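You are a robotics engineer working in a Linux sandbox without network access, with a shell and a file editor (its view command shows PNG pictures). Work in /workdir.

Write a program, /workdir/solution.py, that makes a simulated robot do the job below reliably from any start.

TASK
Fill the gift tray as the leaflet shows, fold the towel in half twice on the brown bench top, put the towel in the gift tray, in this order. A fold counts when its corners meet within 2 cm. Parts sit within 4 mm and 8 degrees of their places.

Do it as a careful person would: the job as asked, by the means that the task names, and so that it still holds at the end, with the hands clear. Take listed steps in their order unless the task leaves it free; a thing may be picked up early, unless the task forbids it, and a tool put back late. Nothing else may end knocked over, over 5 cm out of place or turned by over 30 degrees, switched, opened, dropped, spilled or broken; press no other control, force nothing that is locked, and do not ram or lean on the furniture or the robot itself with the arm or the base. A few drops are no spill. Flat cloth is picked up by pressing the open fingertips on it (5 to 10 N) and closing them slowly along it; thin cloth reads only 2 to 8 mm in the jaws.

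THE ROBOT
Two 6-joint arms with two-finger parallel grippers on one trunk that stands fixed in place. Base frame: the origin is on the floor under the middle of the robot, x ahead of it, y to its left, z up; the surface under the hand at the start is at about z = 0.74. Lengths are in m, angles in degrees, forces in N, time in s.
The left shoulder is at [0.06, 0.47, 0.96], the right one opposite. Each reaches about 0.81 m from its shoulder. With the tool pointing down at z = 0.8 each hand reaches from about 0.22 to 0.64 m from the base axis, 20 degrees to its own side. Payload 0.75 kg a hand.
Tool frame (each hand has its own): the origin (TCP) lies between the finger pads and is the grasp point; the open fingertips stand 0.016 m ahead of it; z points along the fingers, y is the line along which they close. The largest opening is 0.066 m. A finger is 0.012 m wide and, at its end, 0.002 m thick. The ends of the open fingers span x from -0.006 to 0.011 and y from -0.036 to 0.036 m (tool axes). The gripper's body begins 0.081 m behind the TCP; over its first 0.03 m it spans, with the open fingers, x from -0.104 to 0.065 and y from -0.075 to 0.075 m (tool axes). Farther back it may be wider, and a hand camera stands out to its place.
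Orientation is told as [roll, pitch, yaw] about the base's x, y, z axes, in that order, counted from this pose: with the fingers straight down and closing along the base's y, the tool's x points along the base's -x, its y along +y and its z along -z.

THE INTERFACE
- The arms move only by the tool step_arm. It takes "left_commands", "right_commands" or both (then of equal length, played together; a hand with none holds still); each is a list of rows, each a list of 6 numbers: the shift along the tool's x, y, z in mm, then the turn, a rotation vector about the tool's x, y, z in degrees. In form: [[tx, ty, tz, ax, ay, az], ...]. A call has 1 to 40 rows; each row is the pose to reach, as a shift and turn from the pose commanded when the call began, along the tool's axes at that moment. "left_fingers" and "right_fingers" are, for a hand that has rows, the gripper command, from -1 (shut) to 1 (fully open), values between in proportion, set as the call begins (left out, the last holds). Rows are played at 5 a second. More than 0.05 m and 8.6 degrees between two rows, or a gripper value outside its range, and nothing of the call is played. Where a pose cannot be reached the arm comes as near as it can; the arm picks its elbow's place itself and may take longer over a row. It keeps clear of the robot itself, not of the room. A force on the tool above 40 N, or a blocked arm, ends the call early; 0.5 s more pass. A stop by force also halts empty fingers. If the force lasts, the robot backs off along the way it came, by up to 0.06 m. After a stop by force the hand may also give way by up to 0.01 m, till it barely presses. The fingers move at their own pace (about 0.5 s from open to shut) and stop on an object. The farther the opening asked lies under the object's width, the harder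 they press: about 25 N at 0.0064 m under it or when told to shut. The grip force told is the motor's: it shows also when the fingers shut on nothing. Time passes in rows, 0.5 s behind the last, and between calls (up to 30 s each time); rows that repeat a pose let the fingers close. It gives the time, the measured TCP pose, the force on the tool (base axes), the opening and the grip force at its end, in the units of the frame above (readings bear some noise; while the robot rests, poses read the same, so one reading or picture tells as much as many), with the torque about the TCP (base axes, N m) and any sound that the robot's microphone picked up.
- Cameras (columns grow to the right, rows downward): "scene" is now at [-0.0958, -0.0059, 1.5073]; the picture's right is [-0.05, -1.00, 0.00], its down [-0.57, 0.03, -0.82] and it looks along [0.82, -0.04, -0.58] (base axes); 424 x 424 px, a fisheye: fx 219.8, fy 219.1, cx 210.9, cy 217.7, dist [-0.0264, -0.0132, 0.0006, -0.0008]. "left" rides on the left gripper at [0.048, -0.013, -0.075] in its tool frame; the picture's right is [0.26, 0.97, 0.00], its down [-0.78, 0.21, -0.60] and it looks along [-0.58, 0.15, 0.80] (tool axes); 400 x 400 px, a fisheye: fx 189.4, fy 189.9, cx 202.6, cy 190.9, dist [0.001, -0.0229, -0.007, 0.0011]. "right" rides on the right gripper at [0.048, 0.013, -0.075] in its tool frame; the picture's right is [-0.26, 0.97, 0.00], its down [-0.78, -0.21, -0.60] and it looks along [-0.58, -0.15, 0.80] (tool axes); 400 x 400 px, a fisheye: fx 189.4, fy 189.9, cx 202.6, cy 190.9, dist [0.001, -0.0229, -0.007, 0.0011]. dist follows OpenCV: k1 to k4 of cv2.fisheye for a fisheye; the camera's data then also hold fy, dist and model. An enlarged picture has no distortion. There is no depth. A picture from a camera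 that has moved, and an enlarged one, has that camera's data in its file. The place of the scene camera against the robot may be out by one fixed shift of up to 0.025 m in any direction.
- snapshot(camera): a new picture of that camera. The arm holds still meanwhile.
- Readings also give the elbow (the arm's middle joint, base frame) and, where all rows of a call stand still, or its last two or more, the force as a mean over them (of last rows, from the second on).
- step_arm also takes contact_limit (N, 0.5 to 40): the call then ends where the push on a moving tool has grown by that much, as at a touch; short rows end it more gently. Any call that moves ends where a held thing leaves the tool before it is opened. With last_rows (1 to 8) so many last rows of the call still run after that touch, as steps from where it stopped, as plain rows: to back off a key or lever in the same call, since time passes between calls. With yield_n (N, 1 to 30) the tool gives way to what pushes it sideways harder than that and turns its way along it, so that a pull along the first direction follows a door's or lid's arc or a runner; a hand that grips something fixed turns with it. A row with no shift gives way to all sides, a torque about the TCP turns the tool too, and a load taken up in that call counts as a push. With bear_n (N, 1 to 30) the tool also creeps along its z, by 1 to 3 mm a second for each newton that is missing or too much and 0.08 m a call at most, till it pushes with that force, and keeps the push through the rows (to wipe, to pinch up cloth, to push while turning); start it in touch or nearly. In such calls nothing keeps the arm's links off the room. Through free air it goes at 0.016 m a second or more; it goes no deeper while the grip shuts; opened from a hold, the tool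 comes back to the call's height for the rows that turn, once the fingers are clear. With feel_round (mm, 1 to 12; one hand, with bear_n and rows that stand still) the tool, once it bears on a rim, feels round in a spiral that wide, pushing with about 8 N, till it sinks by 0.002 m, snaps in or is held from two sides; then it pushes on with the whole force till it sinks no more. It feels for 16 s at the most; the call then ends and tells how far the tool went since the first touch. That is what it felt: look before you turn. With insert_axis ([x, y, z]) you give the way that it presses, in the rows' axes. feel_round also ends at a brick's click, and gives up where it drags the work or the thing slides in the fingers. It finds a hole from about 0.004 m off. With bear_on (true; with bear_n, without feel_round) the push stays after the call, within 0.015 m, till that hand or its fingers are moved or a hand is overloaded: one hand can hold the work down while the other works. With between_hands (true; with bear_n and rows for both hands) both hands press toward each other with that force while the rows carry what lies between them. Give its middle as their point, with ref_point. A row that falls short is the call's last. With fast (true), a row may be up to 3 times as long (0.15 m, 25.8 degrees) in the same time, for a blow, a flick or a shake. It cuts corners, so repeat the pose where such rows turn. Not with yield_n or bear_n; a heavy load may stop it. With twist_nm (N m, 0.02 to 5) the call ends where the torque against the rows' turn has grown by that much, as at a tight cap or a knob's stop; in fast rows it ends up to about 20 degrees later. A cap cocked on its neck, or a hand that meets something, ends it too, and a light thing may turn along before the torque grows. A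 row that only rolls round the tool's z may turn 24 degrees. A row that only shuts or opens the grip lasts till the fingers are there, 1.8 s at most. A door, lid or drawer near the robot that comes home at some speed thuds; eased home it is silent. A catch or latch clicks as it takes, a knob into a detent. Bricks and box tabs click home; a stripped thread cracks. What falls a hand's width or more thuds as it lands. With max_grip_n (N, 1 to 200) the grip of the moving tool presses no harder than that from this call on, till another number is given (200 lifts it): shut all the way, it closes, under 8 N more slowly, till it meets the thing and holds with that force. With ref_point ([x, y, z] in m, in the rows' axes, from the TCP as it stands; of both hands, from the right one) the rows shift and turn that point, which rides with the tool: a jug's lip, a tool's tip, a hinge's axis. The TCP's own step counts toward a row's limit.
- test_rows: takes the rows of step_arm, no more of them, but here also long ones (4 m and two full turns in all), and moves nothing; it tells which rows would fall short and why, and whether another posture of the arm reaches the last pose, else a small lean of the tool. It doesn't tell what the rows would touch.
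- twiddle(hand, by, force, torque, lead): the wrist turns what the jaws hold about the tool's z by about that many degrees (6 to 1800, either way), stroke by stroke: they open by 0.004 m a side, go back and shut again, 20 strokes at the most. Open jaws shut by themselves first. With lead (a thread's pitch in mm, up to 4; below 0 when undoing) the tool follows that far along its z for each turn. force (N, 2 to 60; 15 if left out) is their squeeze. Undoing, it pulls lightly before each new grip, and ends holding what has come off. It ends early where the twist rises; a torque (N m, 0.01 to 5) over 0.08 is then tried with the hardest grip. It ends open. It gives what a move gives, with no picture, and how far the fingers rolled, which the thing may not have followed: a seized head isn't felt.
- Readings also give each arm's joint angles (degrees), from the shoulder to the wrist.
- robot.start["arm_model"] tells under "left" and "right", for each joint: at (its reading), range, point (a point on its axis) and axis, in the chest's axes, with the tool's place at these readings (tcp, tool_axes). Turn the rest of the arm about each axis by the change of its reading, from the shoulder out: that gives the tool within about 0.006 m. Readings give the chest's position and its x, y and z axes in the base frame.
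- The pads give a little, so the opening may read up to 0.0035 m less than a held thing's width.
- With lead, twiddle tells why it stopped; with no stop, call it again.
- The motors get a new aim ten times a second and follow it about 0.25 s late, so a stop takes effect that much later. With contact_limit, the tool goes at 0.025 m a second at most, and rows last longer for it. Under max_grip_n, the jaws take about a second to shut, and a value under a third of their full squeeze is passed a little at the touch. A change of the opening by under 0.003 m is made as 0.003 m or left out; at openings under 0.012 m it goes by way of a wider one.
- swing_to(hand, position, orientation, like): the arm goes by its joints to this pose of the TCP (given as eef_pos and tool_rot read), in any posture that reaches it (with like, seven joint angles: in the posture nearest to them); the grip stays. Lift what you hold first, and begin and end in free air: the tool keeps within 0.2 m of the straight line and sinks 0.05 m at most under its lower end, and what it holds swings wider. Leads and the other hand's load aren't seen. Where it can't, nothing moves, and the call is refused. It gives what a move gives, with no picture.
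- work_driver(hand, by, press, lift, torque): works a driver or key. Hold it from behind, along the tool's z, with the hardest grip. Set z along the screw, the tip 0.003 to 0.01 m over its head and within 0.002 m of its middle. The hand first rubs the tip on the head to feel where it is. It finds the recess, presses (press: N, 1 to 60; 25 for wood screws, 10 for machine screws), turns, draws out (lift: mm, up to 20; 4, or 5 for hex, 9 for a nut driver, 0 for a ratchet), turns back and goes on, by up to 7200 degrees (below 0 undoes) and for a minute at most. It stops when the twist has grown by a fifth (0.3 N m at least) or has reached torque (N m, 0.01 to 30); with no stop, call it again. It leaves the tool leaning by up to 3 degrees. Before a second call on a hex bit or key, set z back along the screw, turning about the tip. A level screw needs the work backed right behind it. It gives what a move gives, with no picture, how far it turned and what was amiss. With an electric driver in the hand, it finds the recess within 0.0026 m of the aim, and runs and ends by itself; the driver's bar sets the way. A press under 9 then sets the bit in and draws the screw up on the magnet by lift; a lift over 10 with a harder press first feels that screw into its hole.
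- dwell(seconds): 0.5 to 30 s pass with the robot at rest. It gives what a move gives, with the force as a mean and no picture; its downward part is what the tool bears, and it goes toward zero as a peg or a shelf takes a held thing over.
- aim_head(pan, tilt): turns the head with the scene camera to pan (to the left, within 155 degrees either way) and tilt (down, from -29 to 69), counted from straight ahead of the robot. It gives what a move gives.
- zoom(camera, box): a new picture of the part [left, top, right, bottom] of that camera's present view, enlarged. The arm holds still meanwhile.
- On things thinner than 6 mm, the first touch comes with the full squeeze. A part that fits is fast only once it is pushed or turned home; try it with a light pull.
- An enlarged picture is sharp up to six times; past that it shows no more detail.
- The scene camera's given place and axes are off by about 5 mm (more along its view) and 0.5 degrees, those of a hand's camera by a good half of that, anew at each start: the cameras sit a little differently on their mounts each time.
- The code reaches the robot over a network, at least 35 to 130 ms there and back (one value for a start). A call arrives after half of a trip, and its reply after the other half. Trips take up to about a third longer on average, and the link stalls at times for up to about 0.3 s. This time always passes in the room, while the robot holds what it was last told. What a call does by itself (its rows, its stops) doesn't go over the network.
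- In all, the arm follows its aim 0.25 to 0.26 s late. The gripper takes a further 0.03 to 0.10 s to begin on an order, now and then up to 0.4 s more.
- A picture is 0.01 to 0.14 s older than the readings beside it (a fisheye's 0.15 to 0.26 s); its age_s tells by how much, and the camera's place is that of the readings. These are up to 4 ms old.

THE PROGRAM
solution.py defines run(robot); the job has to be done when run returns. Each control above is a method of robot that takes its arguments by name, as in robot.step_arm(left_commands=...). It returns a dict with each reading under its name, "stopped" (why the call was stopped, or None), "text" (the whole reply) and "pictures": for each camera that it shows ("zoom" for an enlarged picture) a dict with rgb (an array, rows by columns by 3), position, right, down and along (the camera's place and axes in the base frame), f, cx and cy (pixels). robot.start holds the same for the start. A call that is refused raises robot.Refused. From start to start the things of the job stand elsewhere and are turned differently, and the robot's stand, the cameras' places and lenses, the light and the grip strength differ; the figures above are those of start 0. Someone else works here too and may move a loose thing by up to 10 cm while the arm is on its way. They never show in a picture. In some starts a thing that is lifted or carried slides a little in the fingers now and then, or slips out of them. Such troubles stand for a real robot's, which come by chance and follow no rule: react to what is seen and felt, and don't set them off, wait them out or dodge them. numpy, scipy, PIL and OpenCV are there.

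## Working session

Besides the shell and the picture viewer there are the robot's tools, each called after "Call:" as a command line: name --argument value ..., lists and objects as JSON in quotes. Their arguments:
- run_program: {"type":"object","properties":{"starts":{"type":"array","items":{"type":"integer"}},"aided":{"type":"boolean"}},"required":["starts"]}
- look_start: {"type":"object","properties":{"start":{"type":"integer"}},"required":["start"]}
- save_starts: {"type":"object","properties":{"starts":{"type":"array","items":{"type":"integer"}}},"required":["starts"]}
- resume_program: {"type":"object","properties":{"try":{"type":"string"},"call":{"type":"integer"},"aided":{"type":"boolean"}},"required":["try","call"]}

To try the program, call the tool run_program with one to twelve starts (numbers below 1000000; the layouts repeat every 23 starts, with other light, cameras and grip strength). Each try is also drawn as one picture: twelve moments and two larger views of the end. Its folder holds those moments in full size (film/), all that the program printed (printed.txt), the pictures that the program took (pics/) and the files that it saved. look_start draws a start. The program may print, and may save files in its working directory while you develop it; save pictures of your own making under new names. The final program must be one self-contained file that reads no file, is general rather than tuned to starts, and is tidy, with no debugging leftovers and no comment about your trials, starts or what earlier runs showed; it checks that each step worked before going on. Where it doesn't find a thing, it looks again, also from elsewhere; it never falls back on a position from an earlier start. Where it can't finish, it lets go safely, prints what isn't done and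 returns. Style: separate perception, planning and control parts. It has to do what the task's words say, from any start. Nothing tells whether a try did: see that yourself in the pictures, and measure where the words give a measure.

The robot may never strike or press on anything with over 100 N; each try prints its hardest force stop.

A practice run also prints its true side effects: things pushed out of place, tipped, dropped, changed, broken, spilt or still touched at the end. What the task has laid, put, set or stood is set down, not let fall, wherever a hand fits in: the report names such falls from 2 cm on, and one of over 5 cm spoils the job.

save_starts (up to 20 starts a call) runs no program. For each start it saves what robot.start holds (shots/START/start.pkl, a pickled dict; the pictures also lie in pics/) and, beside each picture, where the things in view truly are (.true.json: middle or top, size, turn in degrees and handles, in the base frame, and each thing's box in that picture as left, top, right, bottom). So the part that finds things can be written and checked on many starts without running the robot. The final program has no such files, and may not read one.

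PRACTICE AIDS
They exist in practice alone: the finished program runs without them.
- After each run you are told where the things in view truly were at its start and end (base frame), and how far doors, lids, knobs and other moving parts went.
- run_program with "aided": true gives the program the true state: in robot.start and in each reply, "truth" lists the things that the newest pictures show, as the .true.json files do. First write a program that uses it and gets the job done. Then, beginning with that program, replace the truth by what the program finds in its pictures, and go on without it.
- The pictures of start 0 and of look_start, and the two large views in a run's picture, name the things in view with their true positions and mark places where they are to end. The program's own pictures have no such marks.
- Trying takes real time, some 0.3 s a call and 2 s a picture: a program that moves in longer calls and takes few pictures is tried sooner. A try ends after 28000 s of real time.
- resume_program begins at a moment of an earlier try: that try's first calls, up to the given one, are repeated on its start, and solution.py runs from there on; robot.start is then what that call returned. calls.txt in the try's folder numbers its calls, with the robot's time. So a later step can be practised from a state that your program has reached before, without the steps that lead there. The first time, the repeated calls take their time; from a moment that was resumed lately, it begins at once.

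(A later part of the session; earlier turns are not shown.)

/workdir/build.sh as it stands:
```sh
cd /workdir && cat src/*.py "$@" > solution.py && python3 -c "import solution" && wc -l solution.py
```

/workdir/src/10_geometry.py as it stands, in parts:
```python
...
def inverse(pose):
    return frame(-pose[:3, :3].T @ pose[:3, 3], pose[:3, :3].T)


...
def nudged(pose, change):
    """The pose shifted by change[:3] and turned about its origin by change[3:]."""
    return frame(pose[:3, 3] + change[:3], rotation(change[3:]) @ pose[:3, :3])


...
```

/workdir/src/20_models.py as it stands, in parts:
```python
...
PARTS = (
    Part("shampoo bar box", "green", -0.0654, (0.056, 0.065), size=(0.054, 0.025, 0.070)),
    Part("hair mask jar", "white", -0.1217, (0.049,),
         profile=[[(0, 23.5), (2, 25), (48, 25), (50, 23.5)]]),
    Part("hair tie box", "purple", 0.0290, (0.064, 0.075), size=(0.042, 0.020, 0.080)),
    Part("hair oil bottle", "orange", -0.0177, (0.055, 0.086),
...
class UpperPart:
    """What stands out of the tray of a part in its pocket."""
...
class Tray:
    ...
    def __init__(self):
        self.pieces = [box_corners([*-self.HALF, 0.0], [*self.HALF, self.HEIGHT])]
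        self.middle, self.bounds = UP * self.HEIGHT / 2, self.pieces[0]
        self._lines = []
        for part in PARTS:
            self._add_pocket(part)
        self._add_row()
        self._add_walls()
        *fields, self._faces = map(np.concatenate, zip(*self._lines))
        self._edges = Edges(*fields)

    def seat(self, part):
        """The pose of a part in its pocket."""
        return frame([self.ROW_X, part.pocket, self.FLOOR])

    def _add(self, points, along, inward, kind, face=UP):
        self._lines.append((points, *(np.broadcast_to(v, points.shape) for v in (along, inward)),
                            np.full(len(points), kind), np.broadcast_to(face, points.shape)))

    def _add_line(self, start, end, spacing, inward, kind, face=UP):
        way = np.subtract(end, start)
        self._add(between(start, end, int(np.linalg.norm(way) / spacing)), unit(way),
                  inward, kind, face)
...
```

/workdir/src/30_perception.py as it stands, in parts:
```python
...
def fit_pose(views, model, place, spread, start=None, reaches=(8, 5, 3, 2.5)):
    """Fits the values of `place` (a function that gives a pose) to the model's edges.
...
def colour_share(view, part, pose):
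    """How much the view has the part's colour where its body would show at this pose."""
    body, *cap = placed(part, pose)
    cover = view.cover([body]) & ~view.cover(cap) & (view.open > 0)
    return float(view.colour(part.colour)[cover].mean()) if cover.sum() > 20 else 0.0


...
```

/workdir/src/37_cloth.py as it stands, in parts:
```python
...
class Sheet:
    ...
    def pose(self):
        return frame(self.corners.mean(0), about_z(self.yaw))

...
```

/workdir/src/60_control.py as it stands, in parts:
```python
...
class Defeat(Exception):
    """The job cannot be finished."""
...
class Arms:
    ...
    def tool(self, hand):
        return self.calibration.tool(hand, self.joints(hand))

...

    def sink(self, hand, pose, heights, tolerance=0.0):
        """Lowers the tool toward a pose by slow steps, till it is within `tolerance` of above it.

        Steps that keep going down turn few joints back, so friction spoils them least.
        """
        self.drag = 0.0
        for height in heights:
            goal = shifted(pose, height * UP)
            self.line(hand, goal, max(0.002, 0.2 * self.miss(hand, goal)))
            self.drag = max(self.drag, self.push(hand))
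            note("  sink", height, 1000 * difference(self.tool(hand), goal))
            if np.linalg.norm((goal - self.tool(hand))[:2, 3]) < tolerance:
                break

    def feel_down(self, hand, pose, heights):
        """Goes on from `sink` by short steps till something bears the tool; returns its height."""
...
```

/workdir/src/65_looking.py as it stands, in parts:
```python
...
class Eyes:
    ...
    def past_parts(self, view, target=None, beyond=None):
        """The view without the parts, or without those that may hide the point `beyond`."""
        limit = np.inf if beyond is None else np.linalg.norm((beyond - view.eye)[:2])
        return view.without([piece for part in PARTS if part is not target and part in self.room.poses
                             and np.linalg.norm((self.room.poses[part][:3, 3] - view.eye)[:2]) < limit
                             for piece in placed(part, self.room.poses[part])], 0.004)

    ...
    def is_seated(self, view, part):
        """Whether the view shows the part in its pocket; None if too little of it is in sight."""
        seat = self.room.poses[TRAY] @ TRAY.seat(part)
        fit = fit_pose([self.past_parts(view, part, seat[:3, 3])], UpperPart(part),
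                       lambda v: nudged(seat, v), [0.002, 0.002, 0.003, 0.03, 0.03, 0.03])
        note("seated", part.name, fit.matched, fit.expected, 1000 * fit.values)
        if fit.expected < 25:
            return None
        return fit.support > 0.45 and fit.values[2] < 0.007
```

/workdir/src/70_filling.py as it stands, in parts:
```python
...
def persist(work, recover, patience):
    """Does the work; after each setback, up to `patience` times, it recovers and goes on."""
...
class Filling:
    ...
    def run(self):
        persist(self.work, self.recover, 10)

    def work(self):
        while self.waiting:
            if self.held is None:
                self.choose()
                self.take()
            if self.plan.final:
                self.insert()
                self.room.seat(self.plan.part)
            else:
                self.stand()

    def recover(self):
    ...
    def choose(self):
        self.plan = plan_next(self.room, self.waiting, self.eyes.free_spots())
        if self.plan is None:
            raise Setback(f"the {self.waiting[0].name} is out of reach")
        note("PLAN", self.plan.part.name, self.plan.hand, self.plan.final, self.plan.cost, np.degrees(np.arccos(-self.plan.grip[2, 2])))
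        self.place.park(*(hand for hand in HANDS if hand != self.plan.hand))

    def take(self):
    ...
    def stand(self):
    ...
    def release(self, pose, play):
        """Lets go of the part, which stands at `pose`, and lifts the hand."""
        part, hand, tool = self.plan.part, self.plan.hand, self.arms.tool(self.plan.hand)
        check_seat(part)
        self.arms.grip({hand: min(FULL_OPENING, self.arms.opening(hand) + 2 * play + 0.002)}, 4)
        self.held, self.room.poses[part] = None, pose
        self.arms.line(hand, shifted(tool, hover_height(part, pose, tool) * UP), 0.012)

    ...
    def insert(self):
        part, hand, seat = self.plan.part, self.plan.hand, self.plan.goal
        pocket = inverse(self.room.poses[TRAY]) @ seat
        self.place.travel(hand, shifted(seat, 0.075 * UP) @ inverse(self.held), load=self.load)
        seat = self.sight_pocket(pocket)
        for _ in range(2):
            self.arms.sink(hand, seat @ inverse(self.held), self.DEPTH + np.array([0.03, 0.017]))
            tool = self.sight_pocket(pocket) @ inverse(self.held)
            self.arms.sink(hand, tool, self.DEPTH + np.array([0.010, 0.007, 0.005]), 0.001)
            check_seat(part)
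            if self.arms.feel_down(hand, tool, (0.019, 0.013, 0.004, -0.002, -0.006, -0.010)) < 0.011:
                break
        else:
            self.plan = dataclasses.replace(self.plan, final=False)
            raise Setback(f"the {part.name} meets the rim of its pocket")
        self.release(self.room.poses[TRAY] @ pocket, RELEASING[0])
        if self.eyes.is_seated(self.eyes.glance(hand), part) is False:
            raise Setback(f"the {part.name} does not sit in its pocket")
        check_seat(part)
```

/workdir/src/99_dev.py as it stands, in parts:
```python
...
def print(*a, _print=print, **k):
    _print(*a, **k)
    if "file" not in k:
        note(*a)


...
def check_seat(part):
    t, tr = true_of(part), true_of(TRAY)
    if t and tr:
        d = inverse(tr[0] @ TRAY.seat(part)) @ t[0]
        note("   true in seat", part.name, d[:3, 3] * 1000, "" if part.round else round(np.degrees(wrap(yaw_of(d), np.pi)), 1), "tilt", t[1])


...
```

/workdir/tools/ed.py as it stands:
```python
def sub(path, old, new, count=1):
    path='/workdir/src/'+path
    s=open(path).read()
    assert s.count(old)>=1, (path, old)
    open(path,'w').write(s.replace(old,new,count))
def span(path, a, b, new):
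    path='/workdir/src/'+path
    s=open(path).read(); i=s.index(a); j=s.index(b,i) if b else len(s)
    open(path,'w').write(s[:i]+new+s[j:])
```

```bash
cd /workdir && cat src/75_folding.py src/62_cloth_hands.py
```

```text
# ======================================================================================
# The job: folding the towel and laying it in the tray
# ======================================================================================

def found(corner):
    if corner is None:
        raise Setback("the towel's corner is not where it should be")
    return corner


class Folding:
    """Folds the towel in half twice and lays it in the tray."""

    def __init__(self, place):
        self.place, self.room, self.arms, self.eyes = place, place.room, place.arms, place.eyes
        self.hands = ClothHands(place)
        self.folds, self.turns, self.yaw, self.delivered = 0, 0, 0.0, False

    def outline(self, around=None, height=0.004):
        """The towel's outline in a close view of these points, or of wherever it is."""
        if around is None:
            around = Outline(self.eyes.glance("scene")).points
        bounds = box_corners(np.min(around, axis=0) - [0.05, 0.05, 0.0],
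                             np.max(around, axis=0) + [0.05, 0.05, 0.02])
        outline = Outline(self.eyes.close_up("scene", bounds), height)
        check_towel()
        return outline

    def hem_at(self, site):
        """The short edge that lies about at a site, or None."""
        around = apply(site, box_corners([-0.04, -0.17, 0.0], [0.15, 0.17, 0.0]))
        hems = [hem for hem in self.outline(around).hems()
                if np.linalg.norm(hem.middle - site[:3, 3]) < 0.12
                and abs(wrap(hem.facing - yaw_of(site))) < 0.6]
        note("hem", [(h.start[:2] * 1000, h.end[:2] * 1000, round(h.length, 3), round(np.degrees(h.facing))) for h in hems])
        return hems[0] if hems else None

    def outline_near(self, camera, point, height=0.004):
        view = (self.eyes.close_up(camera, point + 0.1 * circle(4)) if camera == "scene"
                else self.eyes.glance(camera))
        check_towel()
        return Outline(view, height, point)

    def corner_near(self, camera, point, inward, doubt):
        """The corner of one layer that a camera sees within `doubt` of a point, or None."""
        corners = self.outline_near(camera, point).corners()
        note("corner", camera, point[:2] * 1000, round(np.degrees(inward)), [(c.point[:2] * 1000, round(np.degrees(c.inward)), round(np.degrees(c.skew))) for c in corners])
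        return min((corner for corner in corners if np.linalg.norm(corner.point - point) < doubt
                    and abs(wrap(corner.inward - inward)) < 0.8),
                   key=lambda corner: np.linalg.norm(corner.point - point), default=None)

    def stack_near(self, camera, point, inward, height):
        """The place of a corner of several layers that a camera sees near a point, or None."""
        outline = self.outline_near(camera, point, height)
        corner = outline.stacked_corner(point, inward, 0.028)
        corner = outline.stacked_corner(point, inward, 0.045) if corner is None else corner
        note("corner stack", camera, point[:2] * 1000, corner if corner is None else corner[:2] * 1000)
        return corner

    def approach(self, hand, point, inward, height=0.07, doubt=0.03):
        """Brings a hand over the corner of one layer that lies about at a point. Returns that corner."""
        for shift in ([0.0, 0.0, 0.0], [-0.025, 0.025, 0.0], [-0.01, -0.03, 0.0], [0.03, 0.0, 0.0]):
            hold = ONE_LAYER.hold(point + about_z(inward) @ shift, inward)
            if self.hands.reaches({hand: hold}):
                self.hands.hover(hand, hold, ONE_LAYER.opening, height)
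                corner = self.corner_near(hand, point, inward, doubt)
                if corner is not None:
                    return corner
        raise Setback(f"the {hand} hand does not find the towel's corner")

    def nip(self, hand, point, inward):
        """Takes the corner of one layer that lies about at a point."""
        self.hands.take(hand, ONE_LAYER, self.approach(hand, point, inward).point, inward)

    def nip_square(self, hand, square):
        """Takes the hand's corner of the square's left side. Returns the hold on it."""
        pinch, (index, inward) = SIDE_PINCHES[hand], TAKEN[hand]
        point, inward = square.corners[index], square.yaw + inward
        self.hands.hover(hand, pinch.hold(point, inward), pinch.opening, 0.07)
        return self.hands.take(hand, pinch, found(self.stack_near(hand, point, inward, 0.008)), inward)

    def take_hem(self, outline):
        """Takes a short edge by both its corners."""
        hems = outline.hems(whole=False)
        note("hems", [(h.start[:2] * 1000, h.end[:2] * 1000, round(h.length, 3), round(np.degrees(h.facing))) for h in hems])
        if not hems:
            raise Setback("no short edge of the towel lies open")
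        plan = plan_drag(self.room, hems[0])
        if plan is None:
            raise Setback("the hands cannot take the towel's short edge between them")
        drag, dragged = plan
        self.nip("left", hems[0].start, hems[0].facing - np.pi / 4)
        self.hands.carry([{"left": drag}], 0.012)
        for attempt in itertools.count():
            try:
                corner = self.approach("right", dragged.end, dragged.facing + np.pi / 4, 0.13, 0.1)
                return self.nip("right", corner.point, corner.inward)
            except Setback:
                if attempt or self.hands.holds("right"):
                    raise
                self.place.back_off("right")

    def hang(self, site):
        """Lifts the towel by its short edge till it hangs free over the site."""
        start = levelled(Hem(*map(self.hands.tips, HANDS)).site)
        change = difference(site, start)
        keys = [hem_holds(nudged(start, share * change + [0, aside, 0, 0, 0, 0]), 0.0, height)
                for share, aside, height in ((0.0, 0.03, 0.12), (0.25, 0.05, 0.25), (0.6, 0.04, 0.38))]
        self.hands.carry([*keys, hem_holds(site, *HANGING)], 0.018)

    def sight_hem(self, hem):
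        """The short edge on the bench as the hands' cameras see it, or None if it is tucked under."""
        ends = {"left": hem.start, "right": hem.end}
        for hand, end in ends.items():
            corner = self.corner_near(hand, end, hem.facing - SIDE[hand] * np.pi / 4, 0.025)
            ends[hand] = end if corner is None else corner.point
        return Hem(*ends.values())

    def lay_half(self, site):
        """Lays the lower half of the towel on the bench. Returns its short edge."""
        aim = site @ LAYING_LEAD
        self.hang(aim)
        for attempt in range(3):
            self.hands.carry([hem_holds(aim, *key) for key in LAYING])
            landed = self.hem_at(site)
            cost = np.inf if landed is None else site_cost(self.room, landed.site)
            note("site", site[:2, 3] * 1000, np.degrees(yaw_of(site)), "cost", cost, site_cost(self.room, site))
            if cost < site_cost(self.room, site) + 1.5 * 2 ** attempt:
                return landed
            before = aim
            if landed is not None:
                aim = nudged(aim, 0.8 * difference(site, landed.site))
            self.hands.carry([*(hem_holds(before, *key) for key in LIFTING), hem_holds(aim, *HANGING)])
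        raise Setback("the towel's lower edge does not come to lie where it can be folded")

    def fold_once(self, outline):
        """Lays half of the towel down and brings the other short edge onto its short edge."""
        site = plan_site(self.room)
        self.take_hem(outline)
        hem = self.lay_half(site)
        self.hands.carry([landing_holds(hem, *key) for key in RETURNING[:2]])
        hem = self.sight_hem(hem)
        self.hands.carry([landing_holds(hem, *key) for key in RETURNING[2:]], 0.012)
        stat(self, "land1", hem.facing)
        self.hands.let_go(landing_holds(hem, *RETURNING[-1]))
        self.folds, self.yaw = 1, hem.facing

    def turn(self, square, goal):
        """Slides the square to a pose under the fingertips of both hands, pressing harder each time."""
        def holds(share, lift):
            return {hand: hold.moved((self.hands.level[hand] + lift) * UP) for hand, hold
                    in turning_holds(square.pose, goal, share).items()}

        height = max(0.0, 0.007 - 0.003 * self.turns)
        for hand, hold in holds(0.0, height).items():
            self.hands.hover(hand, hold, 0.012, 0.05)
            self.arms.sink(hand, self.hands.pose(hand, hold), (0.025, 0.01, 0.0))
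        self.hands.sweep([holds(share, height) for share in (0.25, 0.5, 0.75, 1.0)], 0.008)
        self.turns, self.yaw = self.turns + 1, yaw_of(goal)
        self.hands.sweep([holds(1.0, lift) for lift in (0.03, 0.07)], 0.012)

    def sight_side(self, square):
        """Moves the square's right corners to where the hands' cameras see them; tells if both do."""
        seen = {index: self.stack_near(hand, square.corners[index], square.yaw + inward, 0.007)
                for hand, (index, inward) in MET.items()}
        for index, point in seen.items():
            square.corners[index] = square.corners[index] if point is None else point
        return seen[1] is not None

    def fold_again(self, square):
        """Brings the square's left side over to its right side."""
        taken = {hand: self.nip_square(hand, square) for hand in ("right", "left")}
        stat(self, "nipped", square.yaw)
        span = np.linalg.norm(self.hands.tips("left") - self.hands.tips("right")) + 0.002
        square = square.moved_to(square.pose @ frame([-0.005, 0.012, 0.0]))
        self.hands.carry_stack(taken, [side_holds(square, span, *key) for key in RAISING], TWO_LAYERS)
        square = square.moved_to(square.pose @ frame([0.018, -0.008, 0.0]))
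        if not self.sight_side(square):
            square = square.moved_to(square.pose @ frame([0.0, -0.025, 0.0]))
            self.hands.carry([side_holds(square, span, *RAISING[-1])], 0.012)
            self.sight_side(square)
        stat(self, "raised", square.yaw)
        self.hands.carry([side_holds(square, span, *key) for key in LOWERING], 0.012)
        stat(self, "land2", square.yaw)
        landing = side_holds(square, span, *LOWERING[-1])
        self.hands.let_go({"right": landing["right"]})
        self.folds, self.yaw = 2, square.yaw
        stat(self, "free", square.yaw)
        with contextlib.suppress(Setback):
            self.hands.stroke(*smoothing_strokes(square))
        self.hands.let_go({"left": landing["left"]})

    def deliver(self, packet):
        """Takes the packet by its loose corners and pulls it into the tray over an end wall."""
        self.eyes.find_tray()
        entry = plan_entry(self.room)
        if entry is None:
            raise Setback("the right hand cannot take the towel into the tray")
        note("entry", entry.goal[:2] * 1000, np.degrees(entry.tail))
        corner = packet.corners[1]
        if scoop_cost(self.room, corner, packet.yaw) < np.inf:
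            self.hands.hover("right", FOUR_LAYERS.hold(*scoop_line(corner, packet.yaw)), FULL_OPENING, 0.08)
            corner = found(self.stack_near("right", corner, packet.yaw + np.pi / 4, 0.009))
        if scoop_cost(self.room, corner, packet.yaw) == np.inf:
            return self.hands.stroke(clearing_holds(packet))
        hold = self.hands.take("right", FOUR_LAYERS, *scoop_line(corner, packet.yaw))
        stat(self, "scooped", packet.yaw)
        leaving = [trailing_hold(np.r_[hold.point[:2], BENCH_Z], packet.yaw + TRAILING, *key) for key in LEAVING]
        self.hands.carry_stack({"right": hold}, leaving[:2], FOUR_LAYERS)
        stat(self, "lifted", packet.yaw)
        self.hands.carry(leaving[2:])
        self.arms.follow({"right": joint_line("right", self.arms.joints("right"), self.room.calibration.joints(
            "right", self.hands.pose("right", entry.keys[0]["right"])), 0.015)})
        self.hands.carry(entry.keys[1:2])
        stat(self, "carried", entry.tail - TRAILING)
        self.hands.carry(entry.keys[2:], 0.014)
        stat(self, "land3", entry.tail - TRAILING)
        self.hands.let_go(entry.keys[-1])
        self.yaw = yaw_of(entry.corner)
        stat(self, "in", self.yaw)
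        self.square_up(entry)

    def sight_overhang(self, entry):
        """How far the right hand's camera sees the packet lie from the bay's side, or None."""
        for key in filter(self.hands.reaches, entry.lookouts()):
            self.hands.hover("right", key["right"], 0.012, 0.0)
            view, before = self.eyes.glance("right"), self.room.poses[TRAY]
            check_towel()
            self.eyes.follow_tray(view)
            entry.corner = self.room.poses[TRAY] @ inverse(before) @ entry.corner
            gap = Outline(view, 0.011, apply(entry.corner, [0.06, 0.12, 0.0])).overhang(entry.corner)
            note("  fold ", gap, "true", (1000 * apply(inverse(entry.corner), np.array(DEV["truth"]["towel"]["own_corners"])[DEV.get("order", [0, 1, 2, 3])])).round().astype(int).tolist() if DEV["truth"].get("towel") else "")
            if gap is not None:
                return gap
        return None

    def square_up(self, entry):
        """Evens up the packet's loose corners against the side of the bay."""
        for _ in range(3):
            gap = self.sight_overhang(entry)
            if gap is None or gap < 0.006:
                return
            keys = entry.squaring_holds(min(gap, 0.05) - 0.003)
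            if not self.hands.reaches(*keys):
                return
            self.hands.stroke(keys)

    def run(self):
        persist(self.work, self.recover, 6)

    def work(self):
        """Looks at the towel and takes the step that its shape calls for, till it lies in the tray."""
        for _ in range(10):
            self.place.park(*HANDS)
            outline = self.outline(height=0.004 + 0.005 * self.folds)
            sheet = outline.sheet(self.yaw)
            note("SHAPE", self.folds, round(outline.area, 4), sheet and (sheet.corners[:, :2].ravel() * 1000, sheet.sides * 1000, round(np.degrees(sheet.yaw))))
            if self.folds == 2 and bay_excess(self.room, outline.points) < 0.045:
                stat(self, "end", self.yaw)
                note("bay", bay_excess(self.room, outline.points))
                self.delivered = True
                return
            if self.folds == 2 and sheet and sheet.fits(PACKET):
                stat(self, "packet", sheet.yaw)
                self.deliver(sheet)
            elif self.folds and sheet and sheet.fits(SQUARE):
                stat(self, "square", sheet.yaw)
                self.folds, goal = 1, plan_square(self.room)
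                if goal is None:
                    raise Defeat("the bench has no room for the second fold")
                note("cost", square_cost(self.room, sheet), square_cost(self.room, square_at(goal)), 1000 * difference(sheet.pose, goal))
                if square_cost(self.room, sheet) < square_cost(self.room, square_at(goal)) + 0.8:
                    self.fold_again(sheet)
                else:
                    self.turn(sheet, goal)
            elif self.folds:
                stat(self, "odd", self.yaw)
                raise Setback("the towel does not lie neatly folded")
            else:
                self.fold_once(outline)
        raise Defeat("the towel does not come to lie as it should")

    def recover(self):
        """Lowers what the hands hold to the bench and lets it go."""
        holding = [hand for hand in HANDS if self.hands.holds(hand)]
        if holding:
            with contextlib.suppress(Setback):
                self.hands.put_down(holding)
        if self.hands.shut:
            self.arms.grip(dict.fromkeys(self.hands.shut, 0.04))
            self.hands.shut.clear()
        self.place.back_off(*HANDS)

    def undone(self):
        steps = ["fold the towel in half", "fold the towel in half again"][self.folds:]
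        return steps if self.delivered else [*steps, "put the towel in the gift tray"]


class ClothHands:
    """Pinches cloth up, carries it and lets it go."""

    def __init__(self, place):
        self.place, self.room, self.arms = place, place.room, place.arms
        self.level, self.shut = dict.fromkeys(HANDS, 0.0), set()

    def tips(self, hand):
        return tips_of(self.arms.tool(hand))

    def holds(self, hand, pinch=ONE_LAYER):
        return hand in self.shut and self.arms.opening(hand) > pinch.least

    def room_for(self, key):
        return self.place.room_for(*key) if len(key) == 1 else self.room

    def reaches(self, *keys):
        return holds_cost(self.room_for(keys[0]), *keys) < np.inf

    def pose(self, hand, hold):
        pose = plan_hold(self.place.room_for(hand), hand, hold)[0]
        if pose is None:
            raise Setback(f"the {hand} hand does not reach the towel")
        return pose

    def hover(self, hand, hold, opening, height):
        """Brings the open hand over a hold, leaning further if that is too high for it."""
        pose = shifted(self.pose(hand, hold), height * UP)
        if self.room.reach(hand, pose) < 0.05 or body_gap(
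                self.place.room_for(hand), hand, self.room.calibration.joints(hand, pose)) < 0.02:
            pose = self.pose(hand, hold.moved(height * UP))
        self.place.travel(hand, pose, opening)

    def ease_off(self, hand, height, opening):
        """Lifts a hand that has pressed. Pressing leaves its command in doubt, which a swing mends."""
        self.glide({hand: shifted(self.arms.tool(hand), height * UP)}, 0.008, {hand: opening})
        self.arms.swing(hand, self.arms.tool(hand))

    def press(self, hand, hold, pinch):
        """Presses the open fingertips on the cloth and the bench, and notes at what level that is."""
        pose = self.pose(hand, hold)
        aim = shifted(pose, 0.002 * unit((CHAINS[hand].shoulder - hold.point) * [1.0, 1.0, 0.0]))
        outside = -pinch.run_up * hold.inward
        self.arms.sink(hand, shifted(aim, outside), (0.04 + pinch.thickness,))
        for attempt in range(3):
            self.arms.sink(hand, shifted(aim, outside), (0.022 + pinch.thickness, 0.007 + pinch.thickness / 2))
            if pinch.run_up:
                self.arms.sink(hand, aim, (0.002,))
            self.arms.press(hand, pinch.opening, 6.5)
            drift = (self.arms.tool(hand) - pose)[:3, 3] @ hold.inward
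            note("  pressed", hand, 1000 * drift, 1000 * (self.tips(hand) - hold.point), "tilt", np.degrees(np.arccos(-pose[2, 2])), "reach", np.degrees(self.room.reach(hand, pose)))
            if abs(drift) < 0.006 or attempt == 2:
                break
            self.ease_off(hand, 0.03, pinch.opening)
            aim = shifted(aim, -0.8 * drift * hold.inward)
        self.level[hand] = float(np.clip((self.arms.tool(hand) - pose)[2, 3], -0.005, 0.001))

    def scoop(self, hand, holds, pinch):
        """Slides the pressing fingers from the first of a pinch's stages through the others."""
        axes = self.arms.tool(hand)[:3, :3]
        poses = [on_tips(hold.point, rotation((hold.slant - holds[0].slant) * heading(hold.ridge)) @ axes)
                 for hold in holds]
        for (before, pose), (_, opening, _) in zip(itertools.pairwise(poses), pinch.stages[1:]):
            with contextlib.suppress(Slip):
                self.arms.press(hand, opening, pinch.force, self.arms.tool(hand) @ inverse(before) @ pose)

    def take(self, hand, pinch, corner, inward):
        """Pinches up a corner and returns the hold on it; unless all its layers came, it lets go."""
        holds = [pinch.hold(corner, inward, stage) for stage in range(len(pinch.stages))]
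        self.press(hand, holds[0], pinch)
        self.scoop(hand, holds, pinch)
        self.shut.add(hand)
        self.arms.press(hand, 0.0, 6.5, max_grip_n=40)
        note("  pinched", hand, self.arms.opening(hand))
        self.ease_off(hand, 0.014, 0.0)
        taken = dataclasses.replace(holds[0], point=self.tips(hand), slant=0.0)
        if not self.holds(hand, pinch):
            self.let_go({hand: taken})
            raise Setback(f"the {hand} hand did not get hold of the towel")
        return taken

    def sweep(self, keys, step=0.015):
        """Takes the hands through their holds. Returns the rows of joint angles that they passed."""
        paths = plan_sweep(self.room_for(keys[0]), {hand: self.arms.tool(hand) for hand in keys[0]}, keys, step)
        if paths is None:
            raise Setback("the hands cannot take the towel that way")
        self.arms.follow(paths)
        note("  at", [(round(np.degrees(min(map(CHAINS[h].margin, paths[h])))), self.arms.opening(h), (1000 * (self.tips(h) - [0, 0, BENCH_Z])).round().astype(int).tolist()) for h in paths])
        return paths

    def carry(self, keys, step=0.015):
        self.sweep(keys, step)
        if not all(map(self.holds, keys[0])):
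            raise Setback("the towel slipped from the fingers")

    def carry_stack(self, taken, keys, pinch):
        """Carries layers through the keys; if one is lost, the rest go back to where they were taken."""
        paths = self.sweep(keys, 0.012)
        if not self.holds("right", pinch) or not all(map(self.holds, taken)):
            self.arms.follow({hand: path[::-1] for hand, path in paths.items()})
            self.let_go(taken)
            raise Setback("a layer of the towel slipped from the fingers")

    def glide(self, poses, step, openings=None):
        """Takes the hands straight to tool poses, or as near as they reach."""
        self.arms.follow({hand: [CHAINS[hand].limited(self.room.calibration.joints(hand, each))
                                 for each in pose_line(self.arms.tool(hand), pose, step)]
                          for hand, pose in poses.items()}, openings)

    def let_go(self, key):
        """Opens the hands by steps, their inner fingers staying put, so that the corners fall outward."""
        def pose(hand, hold):
            planned = plan_hold(self.place.room_for(hand), hand, hold)[0]
            return on_tips(hold.point, self.arms.tool(hand)[:3, :3]) if planned is None else planned

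        shut = {hand: self.arms.opening(hand) for hand in key}
        for opening in RELEASE_OPENINGS:
            opened = {hand: hold.opened(opening - shut[hand]) for hand, hold in key.items()}
            self.glide({hand: pose(hand, hold) for hand, hold in opened.items()}, 0.004,
                       dict.fromkeys(key, opening))
            self.shut -= set(key)
        rising = [{hand: hold.moved(lift * UP) for hand, hold in opened.items()} for lift in (0.025, 0.09)]
        if self.reaches(*rising):
            self.sweep(rising, 0.012)
        else:
            self.glide({hand: pose(hand, hold) for hand, hold in rising[-1].items()}, 0.012)

    def stroke(self, *strokes):
        """Draws the nearly shut fingers of the right hand through the first stroke that it reaches."""
        keys = next((keys for keys in strokes if self.reaches(*keys)), None)
        if keys is None:
            raise Setback("the right hand cannot stroke the towel where it lies")
        self.hover("right", keys[0]["right"], 0.012, 0.0)
        self.sweep(keys[1:3], 0.008)
        self.sweep(keys[3:], 0.007)

    def put_down(self, hands):
        """Lowers the hands to the bench, where they can take the corners up again."""
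        key = {}
        for hand in hands:
            x, y, _ = self.tips(hand)
            point = [max(x, self.room.bench_edge + 0.05), max(y, -0.02) if hand == "left" else y, BENCH_Z + 0.03]
            key[hand] = Hold(np.array(point), bearing(self.arms.tool(hand)[:3, 1]) - np.pi / 2)
        self.sweep([key])
```

```bash
cd /workdir && cat > /tmp/e.py <<'E'
exec(open('tools/ed.py').read())
sub('65_looking.py','''        fit = fit_pose([self.past_parts(view, part, seat[:3, 3])], UpperPart(part),
                       lambda v: nudged(seat, v), [0.002, 0.002, 0.003, 0.03, 0.03, 0.03])''','''        view = self.past_parts(view, part, seat[:3, 3])
        fit = fit_pose([view], UpperPart(part), lambda v: nudged(seat, v),
                       [0.002, 0.002, 0.003, 0.03, 0.03, 0.03])''')
sub('65_looking.py','''        return fit.support > 0.45 and fit.values[2] < 0.007''','''        return bool(fit.support > 0.45 and fit.values[2] < 0.007 and colour_share(view, part, seat) > 0.12)''')
sub('70_filling.py','''        persist(self.work, self.recover, 10)

    def work(self):
        while self.waiting:
            if self.held is None:
                self.choose()
                self.take()
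            if self.plan.final:
                self.insert()
                self.room.seat(self.plan.part)
            else:
                self.stand()
''','''        for part in PARTS:
            persist(functools.partial(self.fill_in, part), self.recover, 6)

    def fill_in(self, part):
        """Gets a part into its pocket, first moving it or others about where that is needed."""
        for _ in range(12):
            if part not in self.waiting:
                return
            if self.held is None:
                self.choose()
                self.take()
            if self.plan.final:
                self.insert()
                self.room.seat(self.plan.part)
            else:
                self.stand()
        raise Defeat(f"no grip gets the {part.name} into its pocket")
''')
sub('70_filling.py','''        for _ in range(2):
            self.arms.sink(hand, seat @ inverse(self.held)''','''        for attempt in range(3):
            self.arms.sink(hand, seat @ inverse(self.held)''')
sub('70_filling.py','''            check_seat(part)
            if self.arms.feel_down(hand, tool, (0.019,''','''            check_seat(part)
            if attempt == 0 and self.arms.aside(hand, tool) > 0.0018:
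                continue
            if self.arms.feel_down(hand, tool, (0.019,''')
sub('60_control.py','''            if np.linalg.norm((goal - self.tool(hand))[:2, 3]) < tolerance:''','''            if self.aside(hand, goal) < tolerance:''')
sub('60_control.py','''    def sink(self, hand, pose, heights, tolerance=0.0):''','''    def aside(self, hand, pose):
        """How far the tool is from the upright line through a pose."""
        return float(np.linalg.norm((pose - self.tool(hand))[:2, 3]))

    def sink(self, hand, pose, heights, tolerance=0.0):''')
E
python3 /tmp/e.py; sh build.sh; cat > /tmp/t9.py <<'E'
import re,glob,ast,numpy as np
np.set_printoptions(linewidth=200,suppress=True)
def parse(l):
    g=lambda k: np.array(ast.literal_eval(re.search(k+r' (\[.*?\])',l)[1]),float)
    tips=ast.literal_eval(re.search(r'tips (\[.*?\]) \[0',l)[1]); op=ast.literal_eval(re.search(r'(\[0\.\d+, 0\.\d+\])',l)[1])
    c2=g('c2')*[0,0,1]
    return dict(c=np.array([g('c1'),c2,g('c3'),g('c4')]),tips=np.array(tips,float),op=op,gaps=g('gaps'))
out=[]
for f in sorted(glob.glob('/workdir/runs/09[3-9]_start*/notes.txt')+glob.glob('/workdir/runs/1*_start*/notes.txt')):
    S={}
    for l in open(f):
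        m=re.search(r'STAT (\w+)',l)
        if m: S[m[1]]=parse(l)
    if 'carried' in S and len(S['lifted']['tips']):
        L=S['lifted']; d=L['c'][:,:2]-L['tips'][-1,:2]
        out.append((d[1,1],f.split('/')[-2],d.ravel().astype(int),[round(S[k]['op'][1]*1e3,1) for k in('scooped','lifted','carried','land3') if k in S],int(S['packet']['gaps'].max()),int(S['carried']['gaps'].max()),int(S['end']['gaps'].max()) if 'end' in S else None))
out.sort(key=lambda r:-r[0])
print(len(out))
for r in out[:14]+out[-6:]: print(*r[1:])
print(np.percentile([r[2] for r in out],[5,50,95],axis=0))
print(sorted(round(r[3][1]-r[3][2],1) for r in out))
E
python3 /tmp/t9.py; sed -n 1,175p src/55_cloth_plans.py
```

```text
3231 solution.py
47
100_start119 [-21   0 -11  13 -11   7 -15  -2] [10.3, 10.1, 8.4, 8.3] 12 80 216
099_start126 [-34   6  -8   9 -10   4 -30   0] [10.0, 9.7, 8.6, 8.5] 18 30 13
095_start72 [-17 -16 -13   7 -11  -2 -13 -26] [9.0, 9.0, 8.8, 8.8] 16 40 22
100_start117 [-19  -8  -2   7   2  -7  -6  -2] [10.4, 10.4, 9.8, 9.8] 16 22 10
100_start121 [-24 -19  -5   7   1  -4 -18  -9] [12.4, 12.1, 11.5, 11.2] 12 41 12
100_start129 [-21  -4 -10   7  -8   1  -4  -9] [9.6, 9.6, 9.4, 9.4] 20 31 15
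093_start33 [-32   5 -11   6  -8  -1 -14 -21] [9.0, 9.0, 8.6, 8.6] 34 34 32
095_start89 [-31  -9  -7   6   0 -10 -19  -6] [10.6, 10.3, 9.9, 9.7] 20 30 8
100_start137 [-20  -7  -8   5   1  -3 -12   2] [8.8, 8.6, 8.3, 8.3] 16 27 12
095_start74 [-20  -3  -6   4  -7  -3  -5 -11] [10.4, 10.4, 9.9, 9.9] 20 27 8
095_start79 [ -8 -32 -10   4 -10  -4  -6 -30] [8.8, 8.6, 8.6, 8.6] 33 37 23
096_start108 [-19  -5  -6   4  -9   0 -19  -9] [9.7, 9.7, 9.7, 9.4] 18 9 12
096_start93 [-37   0 -15   4 -20   2 -15 -10] [9.8, 9.8, 9.4, 9.4] 21 30 22
096_start94 [-24  -4  -7   4   1 -11 -12  -6] [11.3, 11.3, 10.1, 10.1] 14 35 12
095_start88 [-17 -19  -2  -2   2  -9   0 -18] [11.6, 11.3, 10.5, 10.3] 17 30 10
096_start100 [  2 -26  -3  -3  -4  -9  -1 -30] [9.7, 9.5, 9.2, 9.2] 16 24 30
095_start87 [ -3 -26  -5  -4   4 -13  -6 -34] [10.8, 10.6, 9.4, 9.2] 14 30 11
100_start128 [-33 -32  -2  -4 -21 -30 -14 -39] [10.1, 10.1, 9.8, 9.6] 28 45 28
099_start133 [-25 -17  -2  -6   2 -11 -20 -15] [11.6, 11.6, 10.6, 10.6] 16 15 8
099_start132 [-17 -14  -3  -7  -4 -13  -7 -15] [9.5, 9.2, 8.7, 8.7] 17 14 8
[[-33.7 -26.  -11.   -4.  -12.7 -13.  -24.7 -31.7]
 [-21.  -13.   -5.    2.   -1.   -6.  -14.  -11. ]
 [ -5.3   1.4  -2.    7.    3.7   1.7  -2.6  -0.3]]
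[0.0, 0.0, 0.0, 0.2, 0.2, 0.3, 0.3, 0.3, 0.3, 0.3, 0.3, 0.3, 0.4, 0.4, 0.4, 0.4, 0.4, 0.5, 0.5, 0.5, 0.5, 0.6, 0.6, 0.6, 0.6, 0.6, 0.6, 0.6, 0.7, 0.7, 0.7, 0.7, 0.8, 0.8, 0.8, 0.8, 1.0, 1.0, 1.0, 1.0, 1.1, 1.1, 1.2, 1.2, 1.2, 1.3, 1.7]


# ======================================================================================
# Planning: holding and carrying cloth
# ======================================================================================

FINGERTIPS = np.array([[0.010, 0.0, 0.016], [-0.004, 0.0, 0.018]])


@dataclass
class Hold:
    """Where the fingertips are, and the bearing of the ridge of cloth between them.

    The inner finger is on the ridge's left, and is the higher one if the fingers `slant`.
    To get within reach the tool may lean on top of that; if `strict`, only along the ridge.
    With `flip` the hand is turned half round.
    """
    point: np.ndarray
    ridge: float
    slant: float = 0.0
    strict: bool = False
    flip: bool = False

    @property
    def inward(self):
        return heading(self.ridge + np.pi / 2)

    def moved(self, shift):
        return dataclasses.replace(self, point=self.point + shift)

    def opened(self, width):
        """The hold once the jaws have opened by `width` while the inner finger stayed put."""
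        return self.moved(-width / 2 * self.inward)


@dataclass
class Pinch:
    """A way to take a corner with one finger inside it and one outside.

    Each stage gives how far inside the corner the outer finger is, the opening, and how much
    higher the inner finger stands. The hand comes down at the first stage, after a `run_up` under
    layers that overhang. In the others the outer finger rolls a stack up against the inner one,
    which pins it with `force`. Jaws that shut to less than `least` do not have all the layers.
    """
    stages: tuple
    thickness: float = 0.0
    least: float = 0.0012
    run_up: float = 0.0
    flip: bool = False
    force: float = 4.5

    @property
    def opening(self):
        return self.stages[0][1]

    def hold(self, corner, inward, stage=0):
        depth, opening, rise = self.stages[stage]
        slant = np.arcsin(rise / opening)
        return Hold(corner + (depth + opening / 2 * np.cos(slant)) * heading(inward) + rise / 2 * UP,
                    inward - np.pi / 2, slant, True, self.flip)

    def cost(self, room, hand, corner, inward):
        """The mean cost of the first and the last stage."""
        return holds_cost(room, *({hand: self.hold(corner, inward, stage)} for stage in (0, -1))) / 2


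ONE_LAYER = Pinch(((-0.012, 0.046, 0.0032),))
CREASE = Pinch(((-0.014, 0.054, 0.0038),), thickness=0.006, flip=True)
TWO_LAYERS = Pinch(((-0.016, 0.062, 0.007), (0.003, 0.043, 0.005), (0.018, 0.028, 0.005),
                    (0.030, 0.016, 0.005)), thickness=0.006, least=0.0037, flip=True, force=5.5)
FOUR_LAYERS = Pinch(((0.0, 0.066, 0.027), (0.0, 0.066, 0.0135), (0.016, 0.050, 0.0105),
                     (0.030, 0.036, 0.0105), (0.045, 0.022, 0.0105)), least=0.0072, run_up=0.018)
RELEASE_OPENINGS = (0.018, 0.033)


def tips_of(tool):
    """The point under the middle of the fingertips, level with their lowest end."""
    tips = apply(tool, FINGERTIPS)
    return np.r_[tips[:, :2].mean(0), tips[:, 2].min()]


def on_tips(point, axes):
    return frame(point - tips_of(frame(axes=axes)), axes)


def body_gap(room, hand, joints):
    """The gap of an arm that holds cloth; the robot wants extra room over its own stand."""
    tool = room.calibration.tool(hand, joints)
    x, _, z = apply(tool, HAND_BODY).T
    return min(room.arm_gap(hand, joints, HAND_BODY), np.maximum(x - 0.185, z - 0.83).min(),
               room.thing_gap(apply(tool, FINGER_ENDS), [TRAY]))


def plan_hold(room, hand, hold):
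    """The least strained tool pose for a hold, and its cost, which is inf if there is none."""
    radial = bearing(hold.point - CHAINS[hand].shoulder)
    height = hold.point[2] - BENCH_Z
    ridge = hold.ridge + np.pi * hold.flip - radial
    slanting = rotation(hold.slant * heading(hold.ridge))
    best = None, np.inf
    for swerve in [ridge] if hold.strict else np.radians([0, 30, -30, 60, -60, 90]):
        extra = 0.0 if hold.strict else 0.05 * swerve ** 2
        if best[1] < extra + 0.25:
            break
        options = []
        for lean in np.radians(np.arange(-45, 47 + 35 * ramp(height, 0.04, 0.11), 3.0)):
            pose = on_tips(hold.point, slanting @ tool_axes(radial + swerve, lean, ridge - swerve))
            joints = room.calibration.joints(hand, pose)
            reach = CHAINS[hand].margin(joints)
            if reach > 0.03:
                options.append((extra + 0.2 * lean ** 2 + 4 * max(0.0, 0.35 - reach) ** 2
                                + 30 * max(0.0, 0.1 - reach), pose, joints))
        for cost, pose, joints in sorted(options, key=lambda option: option[0]):
            if cost < best[1]:
                gap = body_gap(room, hand, joints)
                cost += 60 * max(0.0, 0.022 - gap) if gap > 0.005 else np.inf
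                best = min(best, (pose, cost), key=lambda option: option[1])
    return best


def released(key):
    return {hand: hold.opened(RELEASE_OPENINGS[-1]) for hand, hold in key.items()}


def holds_cost(room, *keys):
    """The summed cost of keys, each with a hold for one hand or both; inf if a wrist must unwind."""
    total, rolls = 0.0, {}
    for hand, hold in itertools.chain(*(key.items() for key in keys)):
        pose, cost = plan_hold(room, hand, hold)
        if pose is None:
            return np.inf
        roll = room.calibration.joints(hand, pose)[5]
        if abs(roll - rolls.get(hand, roll)) > np.pi:
            return np.inf
        total, rolls[hand] = total + cost, roll
    return total


def plan_sweep(room, tools, keys, step):
    """For each hand, rows of joint angles from its tool pose through its holds, or None.

    The hands pass their holds at the same moments. Between two holds a tool goes straight,
    unless that is out of reach; then the arm goes by its joints.
    """
    ways = {hand: [tools[hand], *(plan_hold(room, hand, key[hand])[0] for key in keys)]
            for hand in keys[0]}
    if any(pose is None for way in ways.values() for pose in way):
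        return None
    moves = np.array([[difference(b, a) for a, b in itertools.pairwise(way)] for way in ways.values()])
    marks = np.r_[0.0, np.cumsum((np.linalg.norm(moves[..., :3], axis=2) + 1e-6
                                  + 0.15 * np.linalg.norm(moves[..., 3:], axis=2)).max(0))]
    stations = np.interp(eased(int(marks[-1] / step) + 2) * marks[-1], marks, np.arange(len(marks)))
    paths = {hand: [] for hand in ways}
    for (hand, way), index in itertools.product(ways.items(), range(len(keys))):
        shares = stations[(stations > index) & (stations <= index + 1)] - index
        change = difference(way[index + 1], way[index])
        start, end = (room.calibration.joints(hand, pose) for pose in way[index:index + 2])
        rows = [room.calibration.joints(hand, nudged(way[index], share * change)) for share in shares]
        if (min(map(CHAINS[hand].margin, [end, *rows])) < 0.02
                or np.abs(np.diff([start, *rows, end], axis=0)).max() > 0.5):
            rows = [start + share * (end - start) for share in shares]
        paths[hand] += rows
    return paths


# ======================================================================================
# Planning: the two folds and the way into the tray
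# ======================================================================================

HEM_SPREAD = 0.110

# The first fold, as (ahead, height) of the hands from where the lower short edge is laid:
# the towel hangs, that edge is dragged till it trails, half of the towel is laid down, and
# the other half is brought back over it.
HANGING = (-0.09, 0.505)
```

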